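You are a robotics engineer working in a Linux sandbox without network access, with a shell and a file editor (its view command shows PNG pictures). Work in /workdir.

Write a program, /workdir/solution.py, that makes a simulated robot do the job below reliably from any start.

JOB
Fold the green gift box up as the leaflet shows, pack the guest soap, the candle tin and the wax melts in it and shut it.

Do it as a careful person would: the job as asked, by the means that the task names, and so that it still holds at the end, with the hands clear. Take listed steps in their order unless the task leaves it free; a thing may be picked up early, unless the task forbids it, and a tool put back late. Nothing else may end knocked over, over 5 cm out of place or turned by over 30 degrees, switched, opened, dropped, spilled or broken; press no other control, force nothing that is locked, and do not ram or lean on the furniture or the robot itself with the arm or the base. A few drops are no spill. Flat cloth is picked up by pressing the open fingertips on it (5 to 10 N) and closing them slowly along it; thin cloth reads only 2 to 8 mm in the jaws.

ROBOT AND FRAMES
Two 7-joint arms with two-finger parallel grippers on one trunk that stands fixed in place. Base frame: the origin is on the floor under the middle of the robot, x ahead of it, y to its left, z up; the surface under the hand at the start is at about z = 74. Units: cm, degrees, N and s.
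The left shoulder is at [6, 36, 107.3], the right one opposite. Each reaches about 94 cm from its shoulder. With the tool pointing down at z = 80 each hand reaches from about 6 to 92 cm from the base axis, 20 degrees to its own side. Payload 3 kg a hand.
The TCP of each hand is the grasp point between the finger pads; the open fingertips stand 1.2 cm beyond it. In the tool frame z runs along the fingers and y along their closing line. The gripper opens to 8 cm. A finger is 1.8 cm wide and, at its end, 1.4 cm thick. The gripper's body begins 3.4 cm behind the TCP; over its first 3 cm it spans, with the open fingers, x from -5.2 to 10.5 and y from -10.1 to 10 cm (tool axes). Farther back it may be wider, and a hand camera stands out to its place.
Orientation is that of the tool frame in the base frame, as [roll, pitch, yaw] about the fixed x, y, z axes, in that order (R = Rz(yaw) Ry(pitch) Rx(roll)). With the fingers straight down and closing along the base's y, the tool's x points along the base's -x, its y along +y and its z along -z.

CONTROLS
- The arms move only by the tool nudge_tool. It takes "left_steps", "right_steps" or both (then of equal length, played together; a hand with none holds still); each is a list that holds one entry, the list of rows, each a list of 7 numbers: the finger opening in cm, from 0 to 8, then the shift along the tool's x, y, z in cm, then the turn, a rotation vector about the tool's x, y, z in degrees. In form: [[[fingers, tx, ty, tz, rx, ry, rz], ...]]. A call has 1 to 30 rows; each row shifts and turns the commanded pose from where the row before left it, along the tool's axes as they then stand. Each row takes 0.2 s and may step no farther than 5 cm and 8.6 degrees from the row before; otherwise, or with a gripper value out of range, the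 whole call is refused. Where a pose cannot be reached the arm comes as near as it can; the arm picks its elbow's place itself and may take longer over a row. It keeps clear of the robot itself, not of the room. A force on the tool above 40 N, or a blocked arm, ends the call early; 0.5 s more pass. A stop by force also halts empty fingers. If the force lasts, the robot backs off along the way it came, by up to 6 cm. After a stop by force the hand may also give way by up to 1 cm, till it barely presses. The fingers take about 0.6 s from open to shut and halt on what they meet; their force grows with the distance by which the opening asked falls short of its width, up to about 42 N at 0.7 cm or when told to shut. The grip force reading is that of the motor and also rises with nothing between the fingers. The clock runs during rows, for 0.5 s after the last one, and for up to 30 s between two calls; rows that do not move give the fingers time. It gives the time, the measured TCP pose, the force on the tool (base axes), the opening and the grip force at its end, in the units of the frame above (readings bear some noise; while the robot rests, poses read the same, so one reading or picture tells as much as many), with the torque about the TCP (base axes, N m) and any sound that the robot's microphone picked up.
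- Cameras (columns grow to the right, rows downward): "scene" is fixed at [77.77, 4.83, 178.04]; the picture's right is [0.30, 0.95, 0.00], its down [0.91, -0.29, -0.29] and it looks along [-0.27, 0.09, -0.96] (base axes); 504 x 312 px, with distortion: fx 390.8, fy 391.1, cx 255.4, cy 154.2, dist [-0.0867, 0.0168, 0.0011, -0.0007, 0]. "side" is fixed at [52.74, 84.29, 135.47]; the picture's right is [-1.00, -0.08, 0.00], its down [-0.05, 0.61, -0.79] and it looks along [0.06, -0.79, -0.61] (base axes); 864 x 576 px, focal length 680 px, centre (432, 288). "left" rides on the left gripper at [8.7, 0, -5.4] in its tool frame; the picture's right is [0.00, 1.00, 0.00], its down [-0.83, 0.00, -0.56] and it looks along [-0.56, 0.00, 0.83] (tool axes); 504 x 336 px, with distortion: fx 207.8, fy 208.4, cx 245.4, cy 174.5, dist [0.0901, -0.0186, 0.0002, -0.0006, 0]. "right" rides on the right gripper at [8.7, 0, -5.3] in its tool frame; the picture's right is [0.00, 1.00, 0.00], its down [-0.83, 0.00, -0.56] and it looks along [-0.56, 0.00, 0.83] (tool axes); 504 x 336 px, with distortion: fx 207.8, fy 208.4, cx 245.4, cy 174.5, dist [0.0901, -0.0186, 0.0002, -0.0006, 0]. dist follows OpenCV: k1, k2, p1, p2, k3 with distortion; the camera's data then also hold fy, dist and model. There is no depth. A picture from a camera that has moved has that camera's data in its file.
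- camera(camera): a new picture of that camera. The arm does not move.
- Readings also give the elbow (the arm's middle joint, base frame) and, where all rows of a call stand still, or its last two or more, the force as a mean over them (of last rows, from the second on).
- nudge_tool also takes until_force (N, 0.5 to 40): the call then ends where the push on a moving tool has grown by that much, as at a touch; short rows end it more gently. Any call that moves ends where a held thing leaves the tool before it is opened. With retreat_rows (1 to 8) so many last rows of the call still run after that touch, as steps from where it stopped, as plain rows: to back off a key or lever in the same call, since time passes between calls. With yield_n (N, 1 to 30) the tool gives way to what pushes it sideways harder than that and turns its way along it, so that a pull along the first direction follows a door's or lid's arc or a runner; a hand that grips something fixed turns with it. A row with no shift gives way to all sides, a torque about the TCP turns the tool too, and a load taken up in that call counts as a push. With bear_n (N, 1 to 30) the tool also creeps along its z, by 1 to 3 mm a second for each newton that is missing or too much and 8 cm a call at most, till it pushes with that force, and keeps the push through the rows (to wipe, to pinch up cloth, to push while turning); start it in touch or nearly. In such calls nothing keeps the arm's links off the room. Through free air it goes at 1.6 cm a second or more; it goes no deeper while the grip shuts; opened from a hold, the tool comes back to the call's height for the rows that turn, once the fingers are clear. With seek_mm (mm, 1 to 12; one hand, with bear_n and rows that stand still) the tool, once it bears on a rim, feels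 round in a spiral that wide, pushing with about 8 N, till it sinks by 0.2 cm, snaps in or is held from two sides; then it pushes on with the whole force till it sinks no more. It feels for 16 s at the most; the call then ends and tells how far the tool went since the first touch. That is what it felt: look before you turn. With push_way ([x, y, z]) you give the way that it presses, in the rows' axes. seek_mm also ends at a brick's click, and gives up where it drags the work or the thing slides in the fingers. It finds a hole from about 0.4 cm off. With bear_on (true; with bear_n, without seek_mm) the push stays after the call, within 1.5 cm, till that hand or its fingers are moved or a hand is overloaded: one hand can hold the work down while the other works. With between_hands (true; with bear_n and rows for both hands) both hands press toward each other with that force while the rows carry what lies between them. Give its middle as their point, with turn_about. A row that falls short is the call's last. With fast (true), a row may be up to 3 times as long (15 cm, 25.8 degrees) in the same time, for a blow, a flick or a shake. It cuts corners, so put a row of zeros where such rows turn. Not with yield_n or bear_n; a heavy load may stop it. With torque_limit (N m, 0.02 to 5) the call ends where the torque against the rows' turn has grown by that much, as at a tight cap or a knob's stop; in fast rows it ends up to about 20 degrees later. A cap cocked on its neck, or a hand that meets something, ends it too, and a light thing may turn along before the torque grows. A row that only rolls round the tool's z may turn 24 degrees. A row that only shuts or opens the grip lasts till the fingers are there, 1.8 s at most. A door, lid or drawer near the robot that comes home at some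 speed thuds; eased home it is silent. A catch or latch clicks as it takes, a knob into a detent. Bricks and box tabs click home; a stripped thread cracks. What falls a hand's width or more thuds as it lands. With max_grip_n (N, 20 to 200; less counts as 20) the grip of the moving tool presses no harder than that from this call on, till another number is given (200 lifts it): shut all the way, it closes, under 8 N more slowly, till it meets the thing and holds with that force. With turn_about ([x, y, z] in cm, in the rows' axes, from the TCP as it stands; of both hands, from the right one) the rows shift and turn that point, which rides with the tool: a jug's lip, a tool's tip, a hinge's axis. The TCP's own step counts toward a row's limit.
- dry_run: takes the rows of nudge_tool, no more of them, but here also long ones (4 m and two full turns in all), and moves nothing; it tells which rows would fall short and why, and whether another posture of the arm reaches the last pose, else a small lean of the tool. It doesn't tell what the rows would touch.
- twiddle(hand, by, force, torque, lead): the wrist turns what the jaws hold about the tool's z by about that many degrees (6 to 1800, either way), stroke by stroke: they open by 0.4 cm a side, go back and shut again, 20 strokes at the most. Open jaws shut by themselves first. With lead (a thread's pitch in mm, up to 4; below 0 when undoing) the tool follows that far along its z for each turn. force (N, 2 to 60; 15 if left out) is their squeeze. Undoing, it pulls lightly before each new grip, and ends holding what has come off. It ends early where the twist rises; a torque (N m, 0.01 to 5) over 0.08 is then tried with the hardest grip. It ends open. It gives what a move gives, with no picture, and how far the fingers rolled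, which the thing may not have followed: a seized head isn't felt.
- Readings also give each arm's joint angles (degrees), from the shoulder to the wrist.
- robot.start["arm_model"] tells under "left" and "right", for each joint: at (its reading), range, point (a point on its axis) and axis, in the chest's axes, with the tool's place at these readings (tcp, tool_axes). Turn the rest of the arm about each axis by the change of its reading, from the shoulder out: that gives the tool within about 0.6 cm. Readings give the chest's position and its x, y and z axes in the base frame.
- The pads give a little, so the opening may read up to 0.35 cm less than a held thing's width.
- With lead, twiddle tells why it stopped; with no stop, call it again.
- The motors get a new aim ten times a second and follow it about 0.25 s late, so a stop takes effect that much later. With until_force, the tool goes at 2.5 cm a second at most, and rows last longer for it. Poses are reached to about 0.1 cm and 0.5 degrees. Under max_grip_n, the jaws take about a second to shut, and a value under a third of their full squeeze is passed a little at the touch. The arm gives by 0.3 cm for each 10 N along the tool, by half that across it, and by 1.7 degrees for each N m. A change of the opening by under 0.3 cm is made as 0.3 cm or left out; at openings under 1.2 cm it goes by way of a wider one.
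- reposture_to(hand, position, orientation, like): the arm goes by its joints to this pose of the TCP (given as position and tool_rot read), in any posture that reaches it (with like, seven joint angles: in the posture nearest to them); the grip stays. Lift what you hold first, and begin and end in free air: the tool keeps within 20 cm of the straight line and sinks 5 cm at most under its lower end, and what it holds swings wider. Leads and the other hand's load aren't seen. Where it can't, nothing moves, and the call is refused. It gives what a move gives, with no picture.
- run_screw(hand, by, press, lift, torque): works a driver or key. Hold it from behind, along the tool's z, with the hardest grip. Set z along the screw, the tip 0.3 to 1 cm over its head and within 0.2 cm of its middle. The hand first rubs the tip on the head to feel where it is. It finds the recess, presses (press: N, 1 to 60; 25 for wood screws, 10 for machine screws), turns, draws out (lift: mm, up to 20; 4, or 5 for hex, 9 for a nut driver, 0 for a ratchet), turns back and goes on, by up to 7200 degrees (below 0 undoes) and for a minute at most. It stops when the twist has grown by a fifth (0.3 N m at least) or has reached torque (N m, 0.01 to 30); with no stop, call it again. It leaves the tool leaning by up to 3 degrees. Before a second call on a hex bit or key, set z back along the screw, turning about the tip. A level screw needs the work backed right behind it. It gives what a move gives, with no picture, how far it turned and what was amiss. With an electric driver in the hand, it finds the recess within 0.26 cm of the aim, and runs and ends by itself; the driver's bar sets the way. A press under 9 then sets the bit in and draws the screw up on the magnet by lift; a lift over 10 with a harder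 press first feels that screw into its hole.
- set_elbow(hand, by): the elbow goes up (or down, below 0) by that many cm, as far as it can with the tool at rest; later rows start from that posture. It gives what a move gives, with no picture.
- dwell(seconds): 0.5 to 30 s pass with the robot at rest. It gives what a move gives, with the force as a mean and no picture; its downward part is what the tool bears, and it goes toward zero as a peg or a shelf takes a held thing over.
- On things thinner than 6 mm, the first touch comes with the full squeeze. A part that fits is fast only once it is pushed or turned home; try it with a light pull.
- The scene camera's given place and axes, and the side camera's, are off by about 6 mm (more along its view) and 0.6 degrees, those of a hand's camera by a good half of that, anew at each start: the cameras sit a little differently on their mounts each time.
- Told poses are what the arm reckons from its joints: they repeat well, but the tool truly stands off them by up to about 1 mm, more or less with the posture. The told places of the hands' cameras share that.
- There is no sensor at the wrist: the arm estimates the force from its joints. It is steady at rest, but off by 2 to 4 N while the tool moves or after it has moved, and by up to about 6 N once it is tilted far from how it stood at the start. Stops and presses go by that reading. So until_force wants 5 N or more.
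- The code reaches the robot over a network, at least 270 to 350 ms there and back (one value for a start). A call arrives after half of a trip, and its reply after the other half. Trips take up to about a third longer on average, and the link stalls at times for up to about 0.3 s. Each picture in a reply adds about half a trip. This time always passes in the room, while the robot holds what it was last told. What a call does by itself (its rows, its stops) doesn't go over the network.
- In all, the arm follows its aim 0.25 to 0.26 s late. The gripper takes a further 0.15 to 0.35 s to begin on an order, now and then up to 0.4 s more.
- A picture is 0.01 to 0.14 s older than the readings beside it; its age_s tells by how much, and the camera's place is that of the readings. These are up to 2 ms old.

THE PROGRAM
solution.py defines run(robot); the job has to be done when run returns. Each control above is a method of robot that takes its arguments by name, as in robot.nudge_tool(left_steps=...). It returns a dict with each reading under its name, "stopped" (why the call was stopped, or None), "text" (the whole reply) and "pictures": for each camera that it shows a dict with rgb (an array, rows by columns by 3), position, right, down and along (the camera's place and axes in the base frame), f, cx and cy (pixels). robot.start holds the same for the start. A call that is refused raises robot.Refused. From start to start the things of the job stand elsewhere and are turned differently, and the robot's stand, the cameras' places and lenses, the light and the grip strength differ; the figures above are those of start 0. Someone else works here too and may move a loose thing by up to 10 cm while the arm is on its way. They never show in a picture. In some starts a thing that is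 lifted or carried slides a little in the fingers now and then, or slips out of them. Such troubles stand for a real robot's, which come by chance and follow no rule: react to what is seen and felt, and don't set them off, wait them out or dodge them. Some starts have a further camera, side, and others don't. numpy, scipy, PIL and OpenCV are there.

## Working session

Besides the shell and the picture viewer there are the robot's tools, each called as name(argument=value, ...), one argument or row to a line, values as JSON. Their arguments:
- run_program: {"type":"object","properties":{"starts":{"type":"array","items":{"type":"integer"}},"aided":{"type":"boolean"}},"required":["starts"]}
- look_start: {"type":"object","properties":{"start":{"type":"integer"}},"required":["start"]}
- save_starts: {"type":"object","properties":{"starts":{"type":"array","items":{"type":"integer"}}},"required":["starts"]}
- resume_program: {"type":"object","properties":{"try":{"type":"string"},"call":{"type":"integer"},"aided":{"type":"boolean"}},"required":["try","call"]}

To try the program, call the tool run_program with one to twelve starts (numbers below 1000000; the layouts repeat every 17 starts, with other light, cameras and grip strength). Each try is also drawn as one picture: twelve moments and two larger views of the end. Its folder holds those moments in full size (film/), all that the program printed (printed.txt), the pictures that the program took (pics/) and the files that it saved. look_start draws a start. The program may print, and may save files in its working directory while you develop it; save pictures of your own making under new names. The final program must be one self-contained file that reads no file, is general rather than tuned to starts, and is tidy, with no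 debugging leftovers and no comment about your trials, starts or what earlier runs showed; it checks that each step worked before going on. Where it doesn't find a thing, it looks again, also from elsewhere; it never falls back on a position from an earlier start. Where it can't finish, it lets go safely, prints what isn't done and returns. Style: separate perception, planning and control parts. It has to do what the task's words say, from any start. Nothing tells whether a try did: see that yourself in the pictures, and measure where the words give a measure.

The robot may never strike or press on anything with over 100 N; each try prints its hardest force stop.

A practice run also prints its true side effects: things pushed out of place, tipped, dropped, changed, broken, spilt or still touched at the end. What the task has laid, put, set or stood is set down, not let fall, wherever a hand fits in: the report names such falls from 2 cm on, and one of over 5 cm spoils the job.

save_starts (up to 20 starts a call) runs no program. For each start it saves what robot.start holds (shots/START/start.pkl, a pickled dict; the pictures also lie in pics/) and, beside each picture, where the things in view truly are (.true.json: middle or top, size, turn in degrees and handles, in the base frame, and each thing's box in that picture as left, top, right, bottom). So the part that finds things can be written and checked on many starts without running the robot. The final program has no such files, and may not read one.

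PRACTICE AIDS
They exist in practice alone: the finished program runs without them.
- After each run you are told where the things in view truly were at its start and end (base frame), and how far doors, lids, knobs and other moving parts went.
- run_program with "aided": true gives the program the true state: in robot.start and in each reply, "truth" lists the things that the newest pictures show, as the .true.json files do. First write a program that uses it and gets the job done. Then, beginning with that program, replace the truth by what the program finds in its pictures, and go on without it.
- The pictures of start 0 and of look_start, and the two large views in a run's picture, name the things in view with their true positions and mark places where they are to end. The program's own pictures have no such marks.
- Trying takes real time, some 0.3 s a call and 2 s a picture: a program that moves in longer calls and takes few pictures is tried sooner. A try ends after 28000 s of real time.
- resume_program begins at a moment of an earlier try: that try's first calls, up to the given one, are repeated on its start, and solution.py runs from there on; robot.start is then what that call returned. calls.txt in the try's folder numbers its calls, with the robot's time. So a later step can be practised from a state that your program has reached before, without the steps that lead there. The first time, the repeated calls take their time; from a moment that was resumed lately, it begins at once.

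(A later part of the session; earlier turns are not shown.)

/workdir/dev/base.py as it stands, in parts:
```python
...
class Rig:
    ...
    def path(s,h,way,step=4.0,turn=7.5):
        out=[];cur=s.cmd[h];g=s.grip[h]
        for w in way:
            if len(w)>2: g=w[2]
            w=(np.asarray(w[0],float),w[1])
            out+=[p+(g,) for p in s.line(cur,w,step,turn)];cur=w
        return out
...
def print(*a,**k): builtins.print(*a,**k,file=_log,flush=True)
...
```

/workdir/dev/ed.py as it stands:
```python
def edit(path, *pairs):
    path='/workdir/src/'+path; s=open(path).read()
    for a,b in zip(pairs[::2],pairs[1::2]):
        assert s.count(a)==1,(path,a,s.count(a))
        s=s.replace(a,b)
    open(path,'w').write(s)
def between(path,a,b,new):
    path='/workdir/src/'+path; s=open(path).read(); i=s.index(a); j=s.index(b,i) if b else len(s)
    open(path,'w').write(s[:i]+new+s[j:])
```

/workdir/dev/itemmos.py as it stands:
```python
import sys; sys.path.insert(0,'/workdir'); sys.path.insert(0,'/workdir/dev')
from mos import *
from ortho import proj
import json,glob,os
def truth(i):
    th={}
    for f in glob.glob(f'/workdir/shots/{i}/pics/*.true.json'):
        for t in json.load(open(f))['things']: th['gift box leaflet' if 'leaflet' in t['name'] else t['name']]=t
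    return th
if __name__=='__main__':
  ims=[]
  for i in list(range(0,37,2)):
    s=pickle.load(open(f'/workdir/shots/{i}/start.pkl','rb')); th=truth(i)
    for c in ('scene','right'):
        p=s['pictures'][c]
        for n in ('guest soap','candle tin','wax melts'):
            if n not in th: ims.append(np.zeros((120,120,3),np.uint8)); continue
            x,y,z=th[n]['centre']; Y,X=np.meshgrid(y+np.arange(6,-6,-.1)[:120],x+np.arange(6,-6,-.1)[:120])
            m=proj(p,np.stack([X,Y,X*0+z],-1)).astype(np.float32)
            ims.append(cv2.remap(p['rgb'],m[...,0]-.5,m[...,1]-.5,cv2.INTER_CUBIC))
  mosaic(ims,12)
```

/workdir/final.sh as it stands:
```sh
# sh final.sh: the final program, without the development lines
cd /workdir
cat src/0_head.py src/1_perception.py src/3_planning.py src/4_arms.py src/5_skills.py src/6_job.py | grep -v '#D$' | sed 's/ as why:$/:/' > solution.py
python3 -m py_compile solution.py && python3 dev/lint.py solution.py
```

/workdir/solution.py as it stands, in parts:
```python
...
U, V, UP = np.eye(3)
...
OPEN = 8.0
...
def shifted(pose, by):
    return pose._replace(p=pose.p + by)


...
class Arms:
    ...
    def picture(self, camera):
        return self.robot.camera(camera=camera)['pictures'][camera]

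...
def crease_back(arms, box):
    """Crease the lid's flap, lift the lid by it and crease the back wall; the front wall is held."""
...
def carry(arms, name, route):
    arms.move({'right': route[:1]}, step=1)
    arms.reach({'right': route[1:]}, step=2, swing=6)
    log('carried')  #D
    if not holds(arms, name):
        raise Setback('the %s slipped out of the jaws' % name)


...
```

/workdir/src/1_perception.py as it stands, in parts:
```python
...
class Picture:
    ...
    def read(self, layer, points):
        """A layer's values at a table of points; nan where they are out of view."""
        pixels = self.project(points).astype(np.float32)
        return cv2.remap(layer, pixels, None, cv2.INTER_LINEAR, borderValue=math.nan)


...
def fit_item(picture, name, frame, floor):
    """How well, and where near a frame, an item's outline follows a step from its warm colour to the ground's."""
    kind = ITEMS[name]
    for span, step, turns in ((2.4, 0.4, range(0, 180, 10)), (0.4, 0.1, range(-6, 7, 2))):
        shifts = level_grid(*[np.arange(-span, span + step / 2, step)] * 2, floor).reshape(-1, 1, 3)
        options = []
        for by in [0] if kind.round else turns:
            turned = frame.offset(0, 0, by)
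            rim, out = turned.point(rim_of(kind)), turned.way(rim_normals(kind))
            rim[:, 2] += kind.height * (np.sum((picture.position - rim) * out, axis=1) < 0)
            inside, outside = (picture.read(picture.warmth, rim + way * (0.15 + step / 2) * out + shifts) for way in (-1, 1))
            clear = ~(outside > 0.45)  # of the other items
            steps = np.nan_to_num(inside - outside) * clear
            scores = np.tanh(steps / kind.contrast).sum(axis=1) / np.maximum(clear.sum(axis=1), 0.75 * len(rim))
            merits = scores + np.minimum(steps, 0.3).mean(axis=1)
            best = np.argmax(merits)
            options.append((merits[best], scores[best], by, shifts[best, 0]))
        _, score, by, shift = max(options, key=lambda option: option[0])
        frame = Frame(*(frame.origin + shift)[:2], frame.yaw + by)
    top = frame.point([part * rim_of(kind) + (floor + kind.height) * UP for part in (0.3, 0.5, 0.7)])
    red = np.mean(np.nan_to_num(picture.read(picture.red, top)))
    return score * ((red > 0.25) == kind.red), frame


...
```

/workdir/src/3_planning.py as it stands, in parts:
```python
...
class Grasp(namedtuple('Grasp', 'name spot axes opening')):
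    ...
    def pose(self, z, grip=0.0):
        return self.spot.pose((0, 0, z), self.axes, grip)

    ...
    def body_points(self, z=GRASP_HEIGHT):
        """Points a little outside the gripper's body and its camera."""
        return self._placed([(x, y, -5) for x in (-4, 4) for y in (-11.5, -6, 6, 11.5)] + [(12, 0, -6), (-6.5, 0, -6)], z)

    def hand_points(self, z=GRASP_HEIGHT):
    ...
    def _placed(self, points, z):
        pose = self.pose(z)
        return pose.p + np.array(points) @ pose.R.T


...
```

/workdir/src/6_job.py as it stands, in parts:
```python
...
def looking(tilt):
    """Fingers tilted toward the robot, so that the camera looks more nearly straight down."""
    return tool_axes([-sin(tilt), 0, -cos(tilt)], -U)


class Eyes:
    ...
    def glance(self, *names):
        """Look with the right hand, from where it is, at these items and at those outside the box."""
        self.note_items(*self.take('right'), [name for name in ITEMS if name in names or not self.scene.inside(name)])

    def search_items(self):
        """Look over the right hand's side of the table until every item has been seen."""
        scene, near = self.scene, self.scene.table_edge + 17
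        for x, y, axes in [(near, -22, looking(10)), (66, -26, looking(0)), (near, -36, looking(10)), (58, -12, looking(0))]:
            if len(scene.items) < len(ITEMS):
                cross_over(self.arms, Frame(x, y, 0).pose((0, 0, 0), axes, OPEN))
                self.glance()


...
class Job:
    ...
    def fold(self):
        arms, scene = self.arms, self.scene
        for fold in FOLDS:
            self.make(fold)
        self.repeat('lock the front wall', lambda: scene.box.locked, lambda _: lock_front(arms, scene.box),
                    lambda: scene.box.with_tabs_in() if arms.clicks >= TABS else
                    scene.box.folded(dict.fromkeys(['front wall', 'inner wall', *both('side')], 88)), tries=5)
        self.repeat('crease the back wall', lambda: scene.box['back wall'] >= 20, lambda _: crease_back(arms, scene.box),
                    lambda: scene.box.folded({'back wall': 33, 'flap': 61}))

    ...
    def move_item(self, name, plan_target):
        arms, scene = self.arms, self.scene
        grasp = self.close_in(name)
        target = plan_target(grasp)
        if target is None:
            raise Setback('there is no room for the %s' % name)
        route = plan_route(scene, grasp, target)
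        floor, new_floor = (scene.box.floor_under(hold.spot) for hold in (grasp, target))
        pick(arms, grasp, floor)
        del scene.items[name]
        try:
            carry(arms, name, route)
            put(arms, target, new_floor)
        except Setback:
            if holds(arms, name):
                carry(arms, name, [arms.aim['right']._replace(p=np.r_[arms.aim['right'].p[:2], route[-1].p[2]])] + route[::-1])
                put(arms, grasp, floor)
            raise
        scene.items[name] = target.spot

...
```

View /workdir/runs/102_start1/film.png

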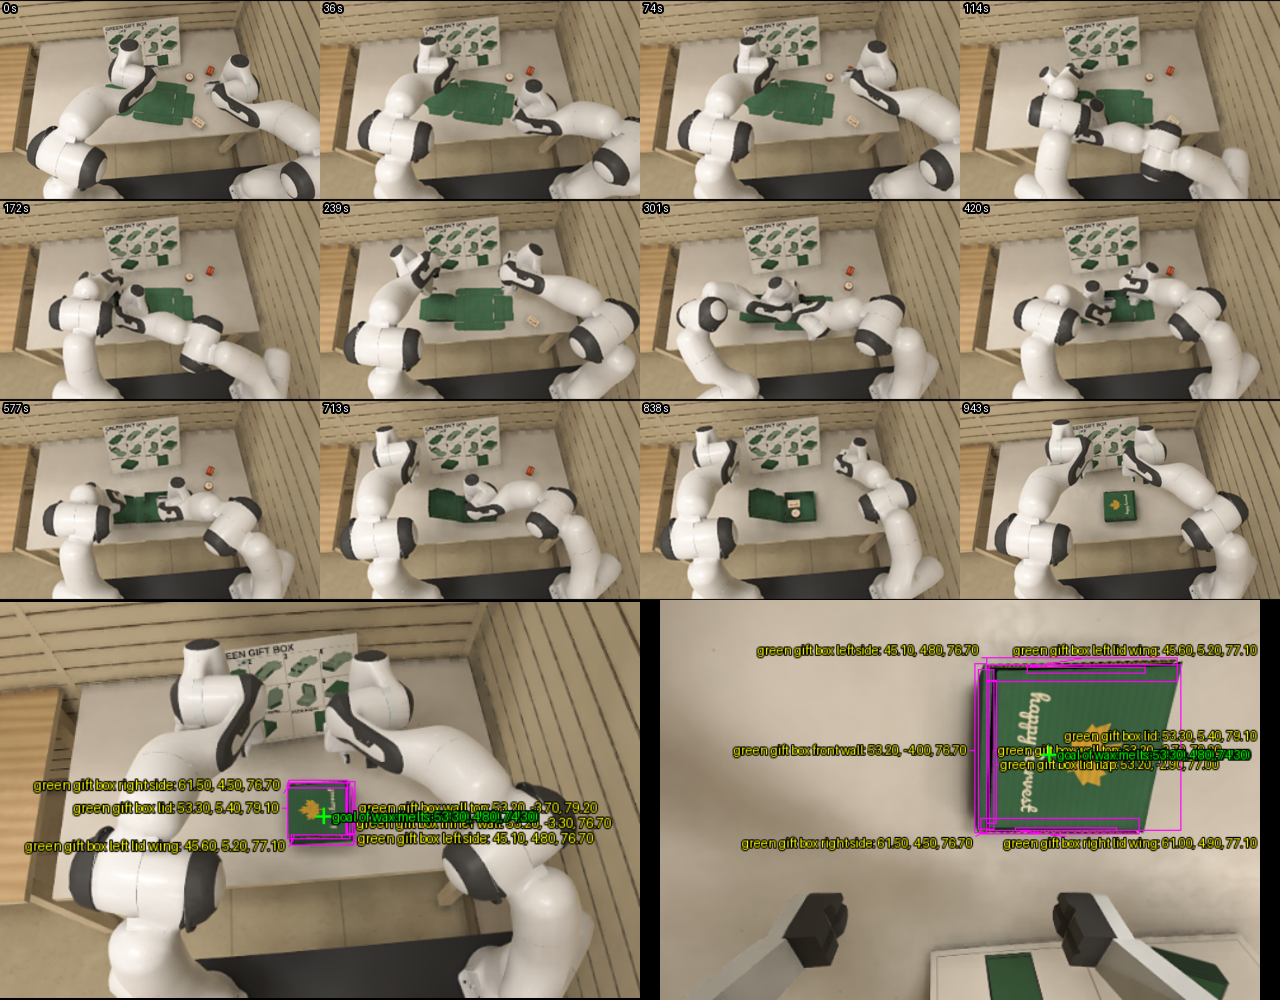

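```bash
cd /workdir && cat dev/leaf.py | head -30; ls runs/102_start1/pics | head; python3 -c "
from PIL import Image
im=Image.open('start0/pics/000_side.png'); print(im.size)
"; ls shots | head -30; ls pics | head
```

```text
import sys; sys.path.insert(0,'/workdir/dev')
from itemmos import *
ims=[]; S=12
for i in [i for i in (8,15,16,20,25,32,33,1,5,22,6,13,30) if 'gift box leaflet' in truth(i)][:6]:
    s=pickle.load(open(f'/workdir/shots/{i}/start.pkl','rb')); t=truth(i)['gift box leaflet']; print(i,t['centre'],t['size'],t['yaw'],t['tilt'])
    a=np.radians(t['yaw']+90); u=np.array([np.cos(a),np.sin(a),0]); v=np.array([-np.sin(a),np.cos(a),0]); up=u*np.sin(np.radians(27))+np.array([0,0,np.cos(np.radians(27))])
    base=np.array([*t['centre'][:2],74])-u*t['size'][1]/2
    A,B=np.meshgrid(np.arange(24,-24,-1/S),np.arange(33,-3,-1/S)); p=s['pictures']['scene']
    m=proj(p,base+A[...,None]*v+B[...,None]*up).astype(np.float32); o=cv2.remap(p['rgb'],m[...,0]-.5,m[...,1]-.5,cv2.INTER_CUBIC)
    g=o.astype(np.float32); g=cv2.GaussianBlur(np.log((g[...,1]+8)/(g[...,0]+8)),(0,0),3); g-=np.median(g)
    n,l,st,c=cv2.connectedComponentsWithStats((g>0.12).astype(np.uint8)); print('  ',[(round(24-x/S,1),round(33-y/S,1),int(a[4]/S/S)) for (x,y),a in zip(c[1:].tolist(),st[1:]) if a[4]>4*S*S])
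    for k in (-21,0,21): cv2.line(o,((24-k)*S,0),((24-k)*S,999),(255,0,0))
    cv2.line(o,(0,33*S),(999,33*S),(255,0,0)); ims.append(o)
mosaic(ims[:4],2)
for i in range(17):
    th=truth(i); t=th.get('gift box leaflet') or truth(i+17).get('gift box leaflet') or dict(centre=[0,0],yaw=-90); a=np.radians(t['yaw']+90); b=th['green gift box']
    print(i,'leaf',np.round(np.array(t['centre'][:2])-9.65*np.array([np.cos(a),np.sin(a)]),1),t['yaw']+90,'box',b['centre'][:2],b['yaw'],*[(th[n]['centre'][:2]) for n in ('guest soap','candle tin','wax melts')])
000_left.json
000_left.png
000_right.json
000_right.png
000_scene.json
000_scene.png
000_side.json
000_side.png
007_left.json
007_left.png
(864, 576)
0
1
10
11
12
13
14
15
16
17
18
19
2
20
21
22
23
24
25
26
27
28
29
3
30
31
32
33
34
35
```

```bash
cd /workdir && ls shots | tr '\n' ' '; ls runs | sed 's/.*start//' | sort -n | uniq | tr '\n' ' '; ls runs/102_start1/pics/*right.png | wc -l; python3 - <<'E'
from PIL import Image
import glob
fs=sorted(glob.glob('runs/102_start1/pics/*left.png'))
im=Image.open('start0/pics/000_side.png')
sc=Image.open('runs/102_start1/film/00_0s.png'); print(sc.size)
l=Image.open(fs[0]).rotate(180).resize((1008,672),Image.LANCZOS)
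r=Image.open('runs/102_start1/film/02_74s.png'); w,h=r.size
r=r.crop((int(w*.3),int(h*.05),int(w*.6),int(h*.37))).resize((1008,672),Image.LANCZOS)
o=Image.new('RGB',(1008,1344)); o.paste(l,(0,0)); o.paste(r,(0,672)); o.save('v/a.png')
E
```

```text
0 1 10 11 12 13 14 15 16 17 18 19 2 20 21 22 23 24 25 26 27 28 29 3 30 31 32 33 34 35 36 4 5 6 7 8 9 0 1 2 3 4 5 6 7 8 9 10 11 12 13 14 15 16 46
(640, 400)
```

View /workdir/v/a.png

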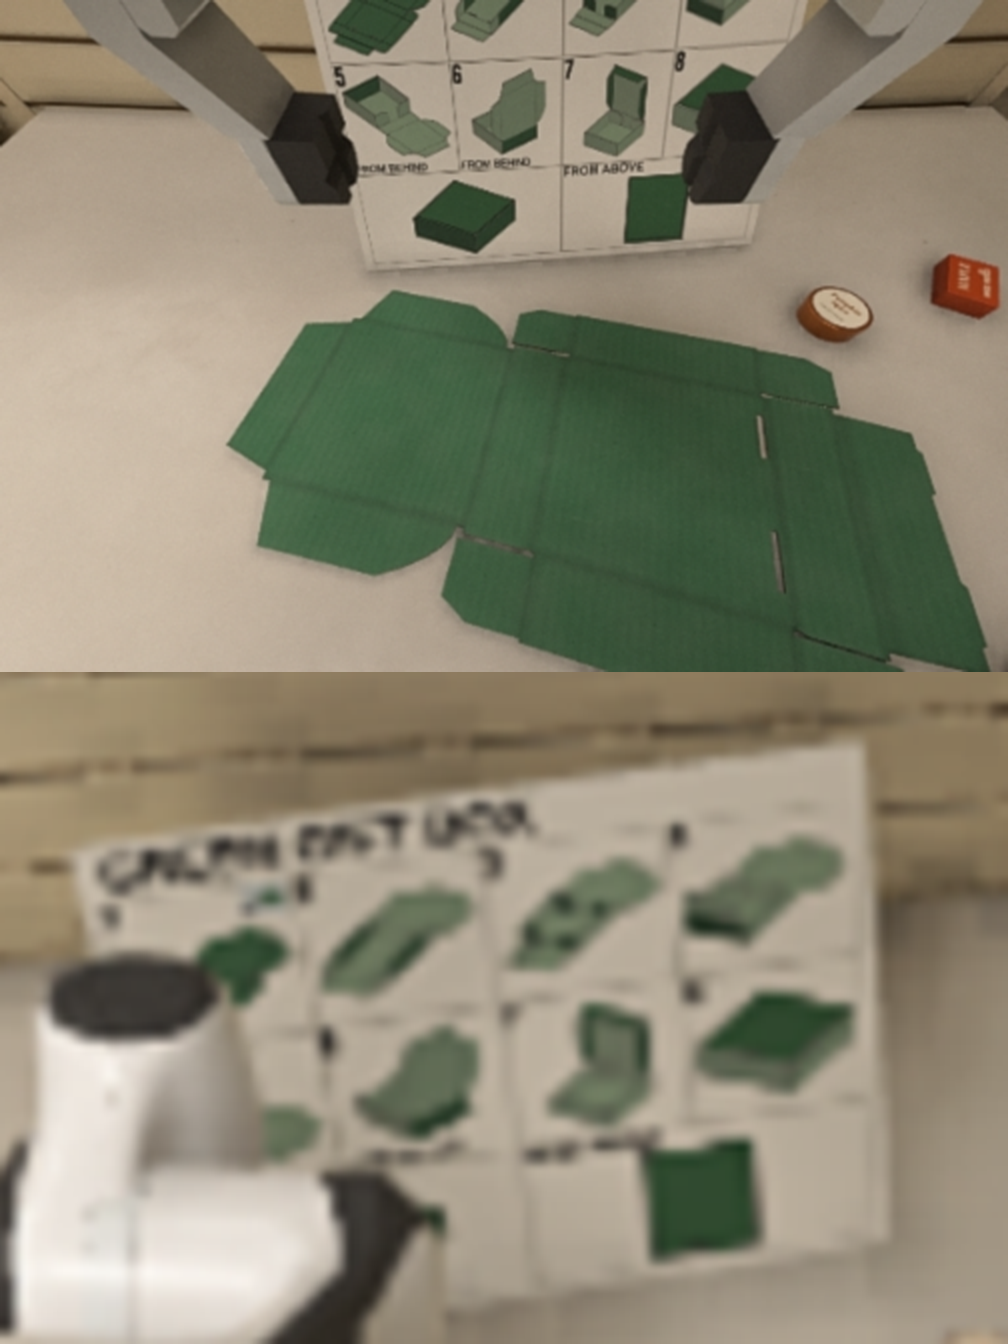

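```bash
cd /workdir && sed -n '/== pack the box 0/,/== shut/p' runs/102_start1/log.txt | grep -v "^SEEN" | sed -E 's/ l\[[^]]*\] F\[[^]]*\] g[0-9.]+//; s/ [A-Z][A-Za-z]*=-?[0-9]+//g; s/\. /,/g; s/  +/ /g' | cut -c1-150
```

```text
== pack the box 0 #293 t=636
ITEMS w[ 74.88 -28, ] 150 e0.2/0 g*[ 42.36 -24.11] 46 e0.1/0 c*[ 64.56 -25.18] 0 e0.3/0 #297
ITEMS w[ 74.88 -28, ] 150 e0.2/0 g*[ 42.4 -24.06] 46 e0.1/0 c[ 64.56 -25.18] 0 e0.3/0 #299
ITEMS w[ 74.88 -28, ] 150 e0.2/0 g*[ 42.4 -24.06] 46 e0.1/0 c[ 64.56 -25.18] 0 e0.3/0 #302
gripped r[-10.08 -29.2 0.98] F[ 0,-1, 0.] g0.0 [53.0, 4.9] -1.0 0 #305
SETBACK the guest soap is not squarely in the jaws r[-10.08 -29.2 0.98] F[ 0,-1, 0.] g0.0 [53.0, 4.9] -1.0 0 #305
ITEMS w[ 74.88 -28, ] 150 e0.2/0 g*[ 41.82 -31.77] 46 e0.2/1 c*[ 64.52 -25.17] 0 e0.3/0 #313
== pack the box 1 #313 t=671
ITEMS w[ 74.88 -28, ] 150 e0.2/0 g*[ 41.82 -31.77] 46 e0.2/1 c[ 64.52 -25.17] 0 e0.3/0 #318
ITEMS w[ 74.88 -28, ] 150 e0.2/0 g*[ 41.71 -31.71] 46 e0.1/1 c[ 64.52 -25.17] 0 e0.3/0 #320
ITEMS w[ 74.88 -28, ] 150 e0.2/0 g*[ 41.81 -31.71] 46 e0.2/1 c[ 64.52 -25.17] 0 e0.3/0 #322
gripped r[-10.5 -36.83 0.85] F[1,1,0.] g4.6 [53.0, 4.9] -1.0 0 #325
carried r[2.39 3.22 7.72] F[-1,-0,-1.] g4.6 [53.0, 4.9] -1.0 0 #329
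down r[2.37 3.19 1.14] F[-0, 0, 1.] g4.6 [53.0, 4.9] -1.0 0 #330
ITEMS w[ 74.88 -28, ] 150 e0.2/0 c*[ 64.57 -25.2 ] 0 e0.3/0 g*[2.4 3.3] 91 e0.2/2 #337
== pack the box 2 #337 t=722
ITEMS w*[ 74.86 -27.86] 150 e0.1/0 c*[ 64.26 -24.96] 0 e0.1/0 g[2.4 3.3] 91 e0.2/2 #341
ITEMS w*[ 74.93 -27.9 ] 150 e0.2/0 c*[ 64.36 -24.96] 0 e0.1/0 g[2.4 3.3] 91 e0.2/2 #343
ITEMS w*[ 74.93 -27.9 ] 150 e0.2/0 c*[ 64.44 -25.02] 0 e0.1/0 g[2.4 3.3] 91 e0.2/2 #345
gripped r[ 12.09 -29.84 0.98] F[-0, 2, 3.] g5.1 [53.0, 4.9] -1.0 0 #348
STOP stopped in row 1 (right hand): the held thing left the tool; the commanded pose is now the measured one #350
SETBACK stopped in row 1 (right hand): the held thing left the tool; the commanded pose is now the measured r[ 12.09 -29.79 4.27] F[-1, 2,-0.] g2.7 [5
ITEMS w[ 74.93 -27.9 ] 150 e0.2/0 g*[2.41 3.35] 91 e0.2/2 c*[ 64.89 -25.23] 0 e0.3/0 #360
== pack the box 3 #360 t=764
ITEMS w*[ 74.93 -27.9 ] 150 e0.2/0 g[2.41 3.35] 91 e0.2/2 c*[ 64.59 -25.03] 0 e0.1/0 #364
ITEMS w*[ 74.93 -27.9 ] 150 e0.2/0 g[2.41 3.35] 91 e0.2/2 c*[ 64.69 -25.03] 0 e0.0/0 #366
ITEMS w*[ 74.93 -27.9 ] 150 e0.2/0 g[2.41 3.35] 91 e0.2/2 c*[ 64.69 -25.03] 0 e0.0/0 #368
gripped r[ 12.28 -29.62 1, ] F[-1, 1, 1.] g5.1 [53.0, 4.9] -1.0 0 #371
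carried r[-3.66 2.39 7.64] F[-1, 0, 0.] g5.1 [53.0, 4.9] -1.0 0 #375
down r[-3.65 2.4 1.61] F[-1, 0, 0.] g5.1 [53.0, 4.9] -1.0 0 #376
ITEMS w[ 74.93 -27.9 ] 150 e0.2/0 g*[2.51 3.37] 93 e0.3/4 c*[-3.57 2.41] -1 e0.1/0 #383
== pack the box 4 #383 t=816
ITEMS w*[ 74.75 -27.86] 150 e0.1/0 g[2.51 3.37] 93 e0.3/4 c[-3.57 2.41] -1 e0.1/0 #387
ITEMS w*[ 74.75 -27.86] 150 e0.1/0 g[2.51 3.37] 93 e0.3/4 c[-3.57 2.41] -1 e0.1/0 #390
ITEMS w*[ 74.75 -27.86] 150 e0.1/0 g[2.51 3.37] 93 e0.3/4 c[-3.57 2.41] -1 e0.1/0 #392
gripped r[ 22.27 -32.41 0.97] F[-1, 2, 1.] g3.7 [53.0, 4.9] -1.0 0 #395
carried r[ 0.03 -3.91 7.64] F[-1, 1, 1.] g3.7 [53.0, 4.9] -1.0 0 #399
down r[ 0.04 -3.91 1.27] F[-1, 1, 0.] g3.7 [53.0, 4.9] -1.0 0 #400
ITEMS g*[2.51 3.35] 93 e0.3/4 c*[-3.55 2.41] -1 e0.1/0 w*[ 0.1 -4,] 89 e0.1/-0 #407
== shut the lid 0 #407 t=869
```

```bash
cd /workdir && python3 - <<'E'
import sys; sys.path.insert(0,'dev')
from ed import *
edit('1_perception.py',"""            inside, outside = (picture.read(picture.warmth, rim + way * (0.15 + step / 2) * out + shifts) for way in (-1, 1))
""","""            across = (0.15 + step / 2) * out
            inside, outside = (picture.read(picture.warmth, rim + way * across + shifts) for way in (-1, 1))
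""")
edit('3_planning.py',"""        return self._placed([(x, y, -5) for x in (-4, 4) for y in (-11.5, -6, 6, 11.5)] + [(12, 0, -6), (-6.5, 0, -6)], z)
""","""        body = [(x, y, -5) for x in (-4, 4) for y in (-11.5, -6, 6, 11.5)]
        return self._placed(body + [(12, 0, -6), (-6.5, 0, -6)], z)
""")
edit('6_job.py',"""        for x, y, axes in [(near, -22, looking(10)), (66, -26, looking(0)), (near, -36, looking(10)), (58, -12, looking(0))]:
""","""        for x, y, tilt in [(near, -22, 10), (66, -26, 0), (near, -36, 10), (58, -12, 0)]:
""","pose((0, 0, 0), axes, OPEN))\n                self.glance()","pose((0, 0, 0), looking(tilt), OPEN))\n                self.glance()",
"""lambda: scene.box['back wall'] >= 20, lambda _: crease_back(arms, scene.box),
                    lambda: scene.box.folded""","""lambda: scene.box['back wall'] >= 20,
                    lambda _: crease_back(arms, scene.box), lambda: scene.box.folded""",
"""                carry(arms, name, [arms.aim['right']._replace(p=np.r_[arms.aim['right'].p[:2], route[-1].p[2]])] + route[::-1])
""","""                aim = arms.aim['right']
                carry(arms, name, [shifted(aim, (route[-1].p[2] - aim.p[2]) * UP), *route[::-1]])
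""")
E
sh final.sh; rm -rf src_bak2; cp -r src src_bak2; cp solution.py baseline_solution.py
```

```text
undefined: []
unused: ['run']
long lines: [] lines 1769
```

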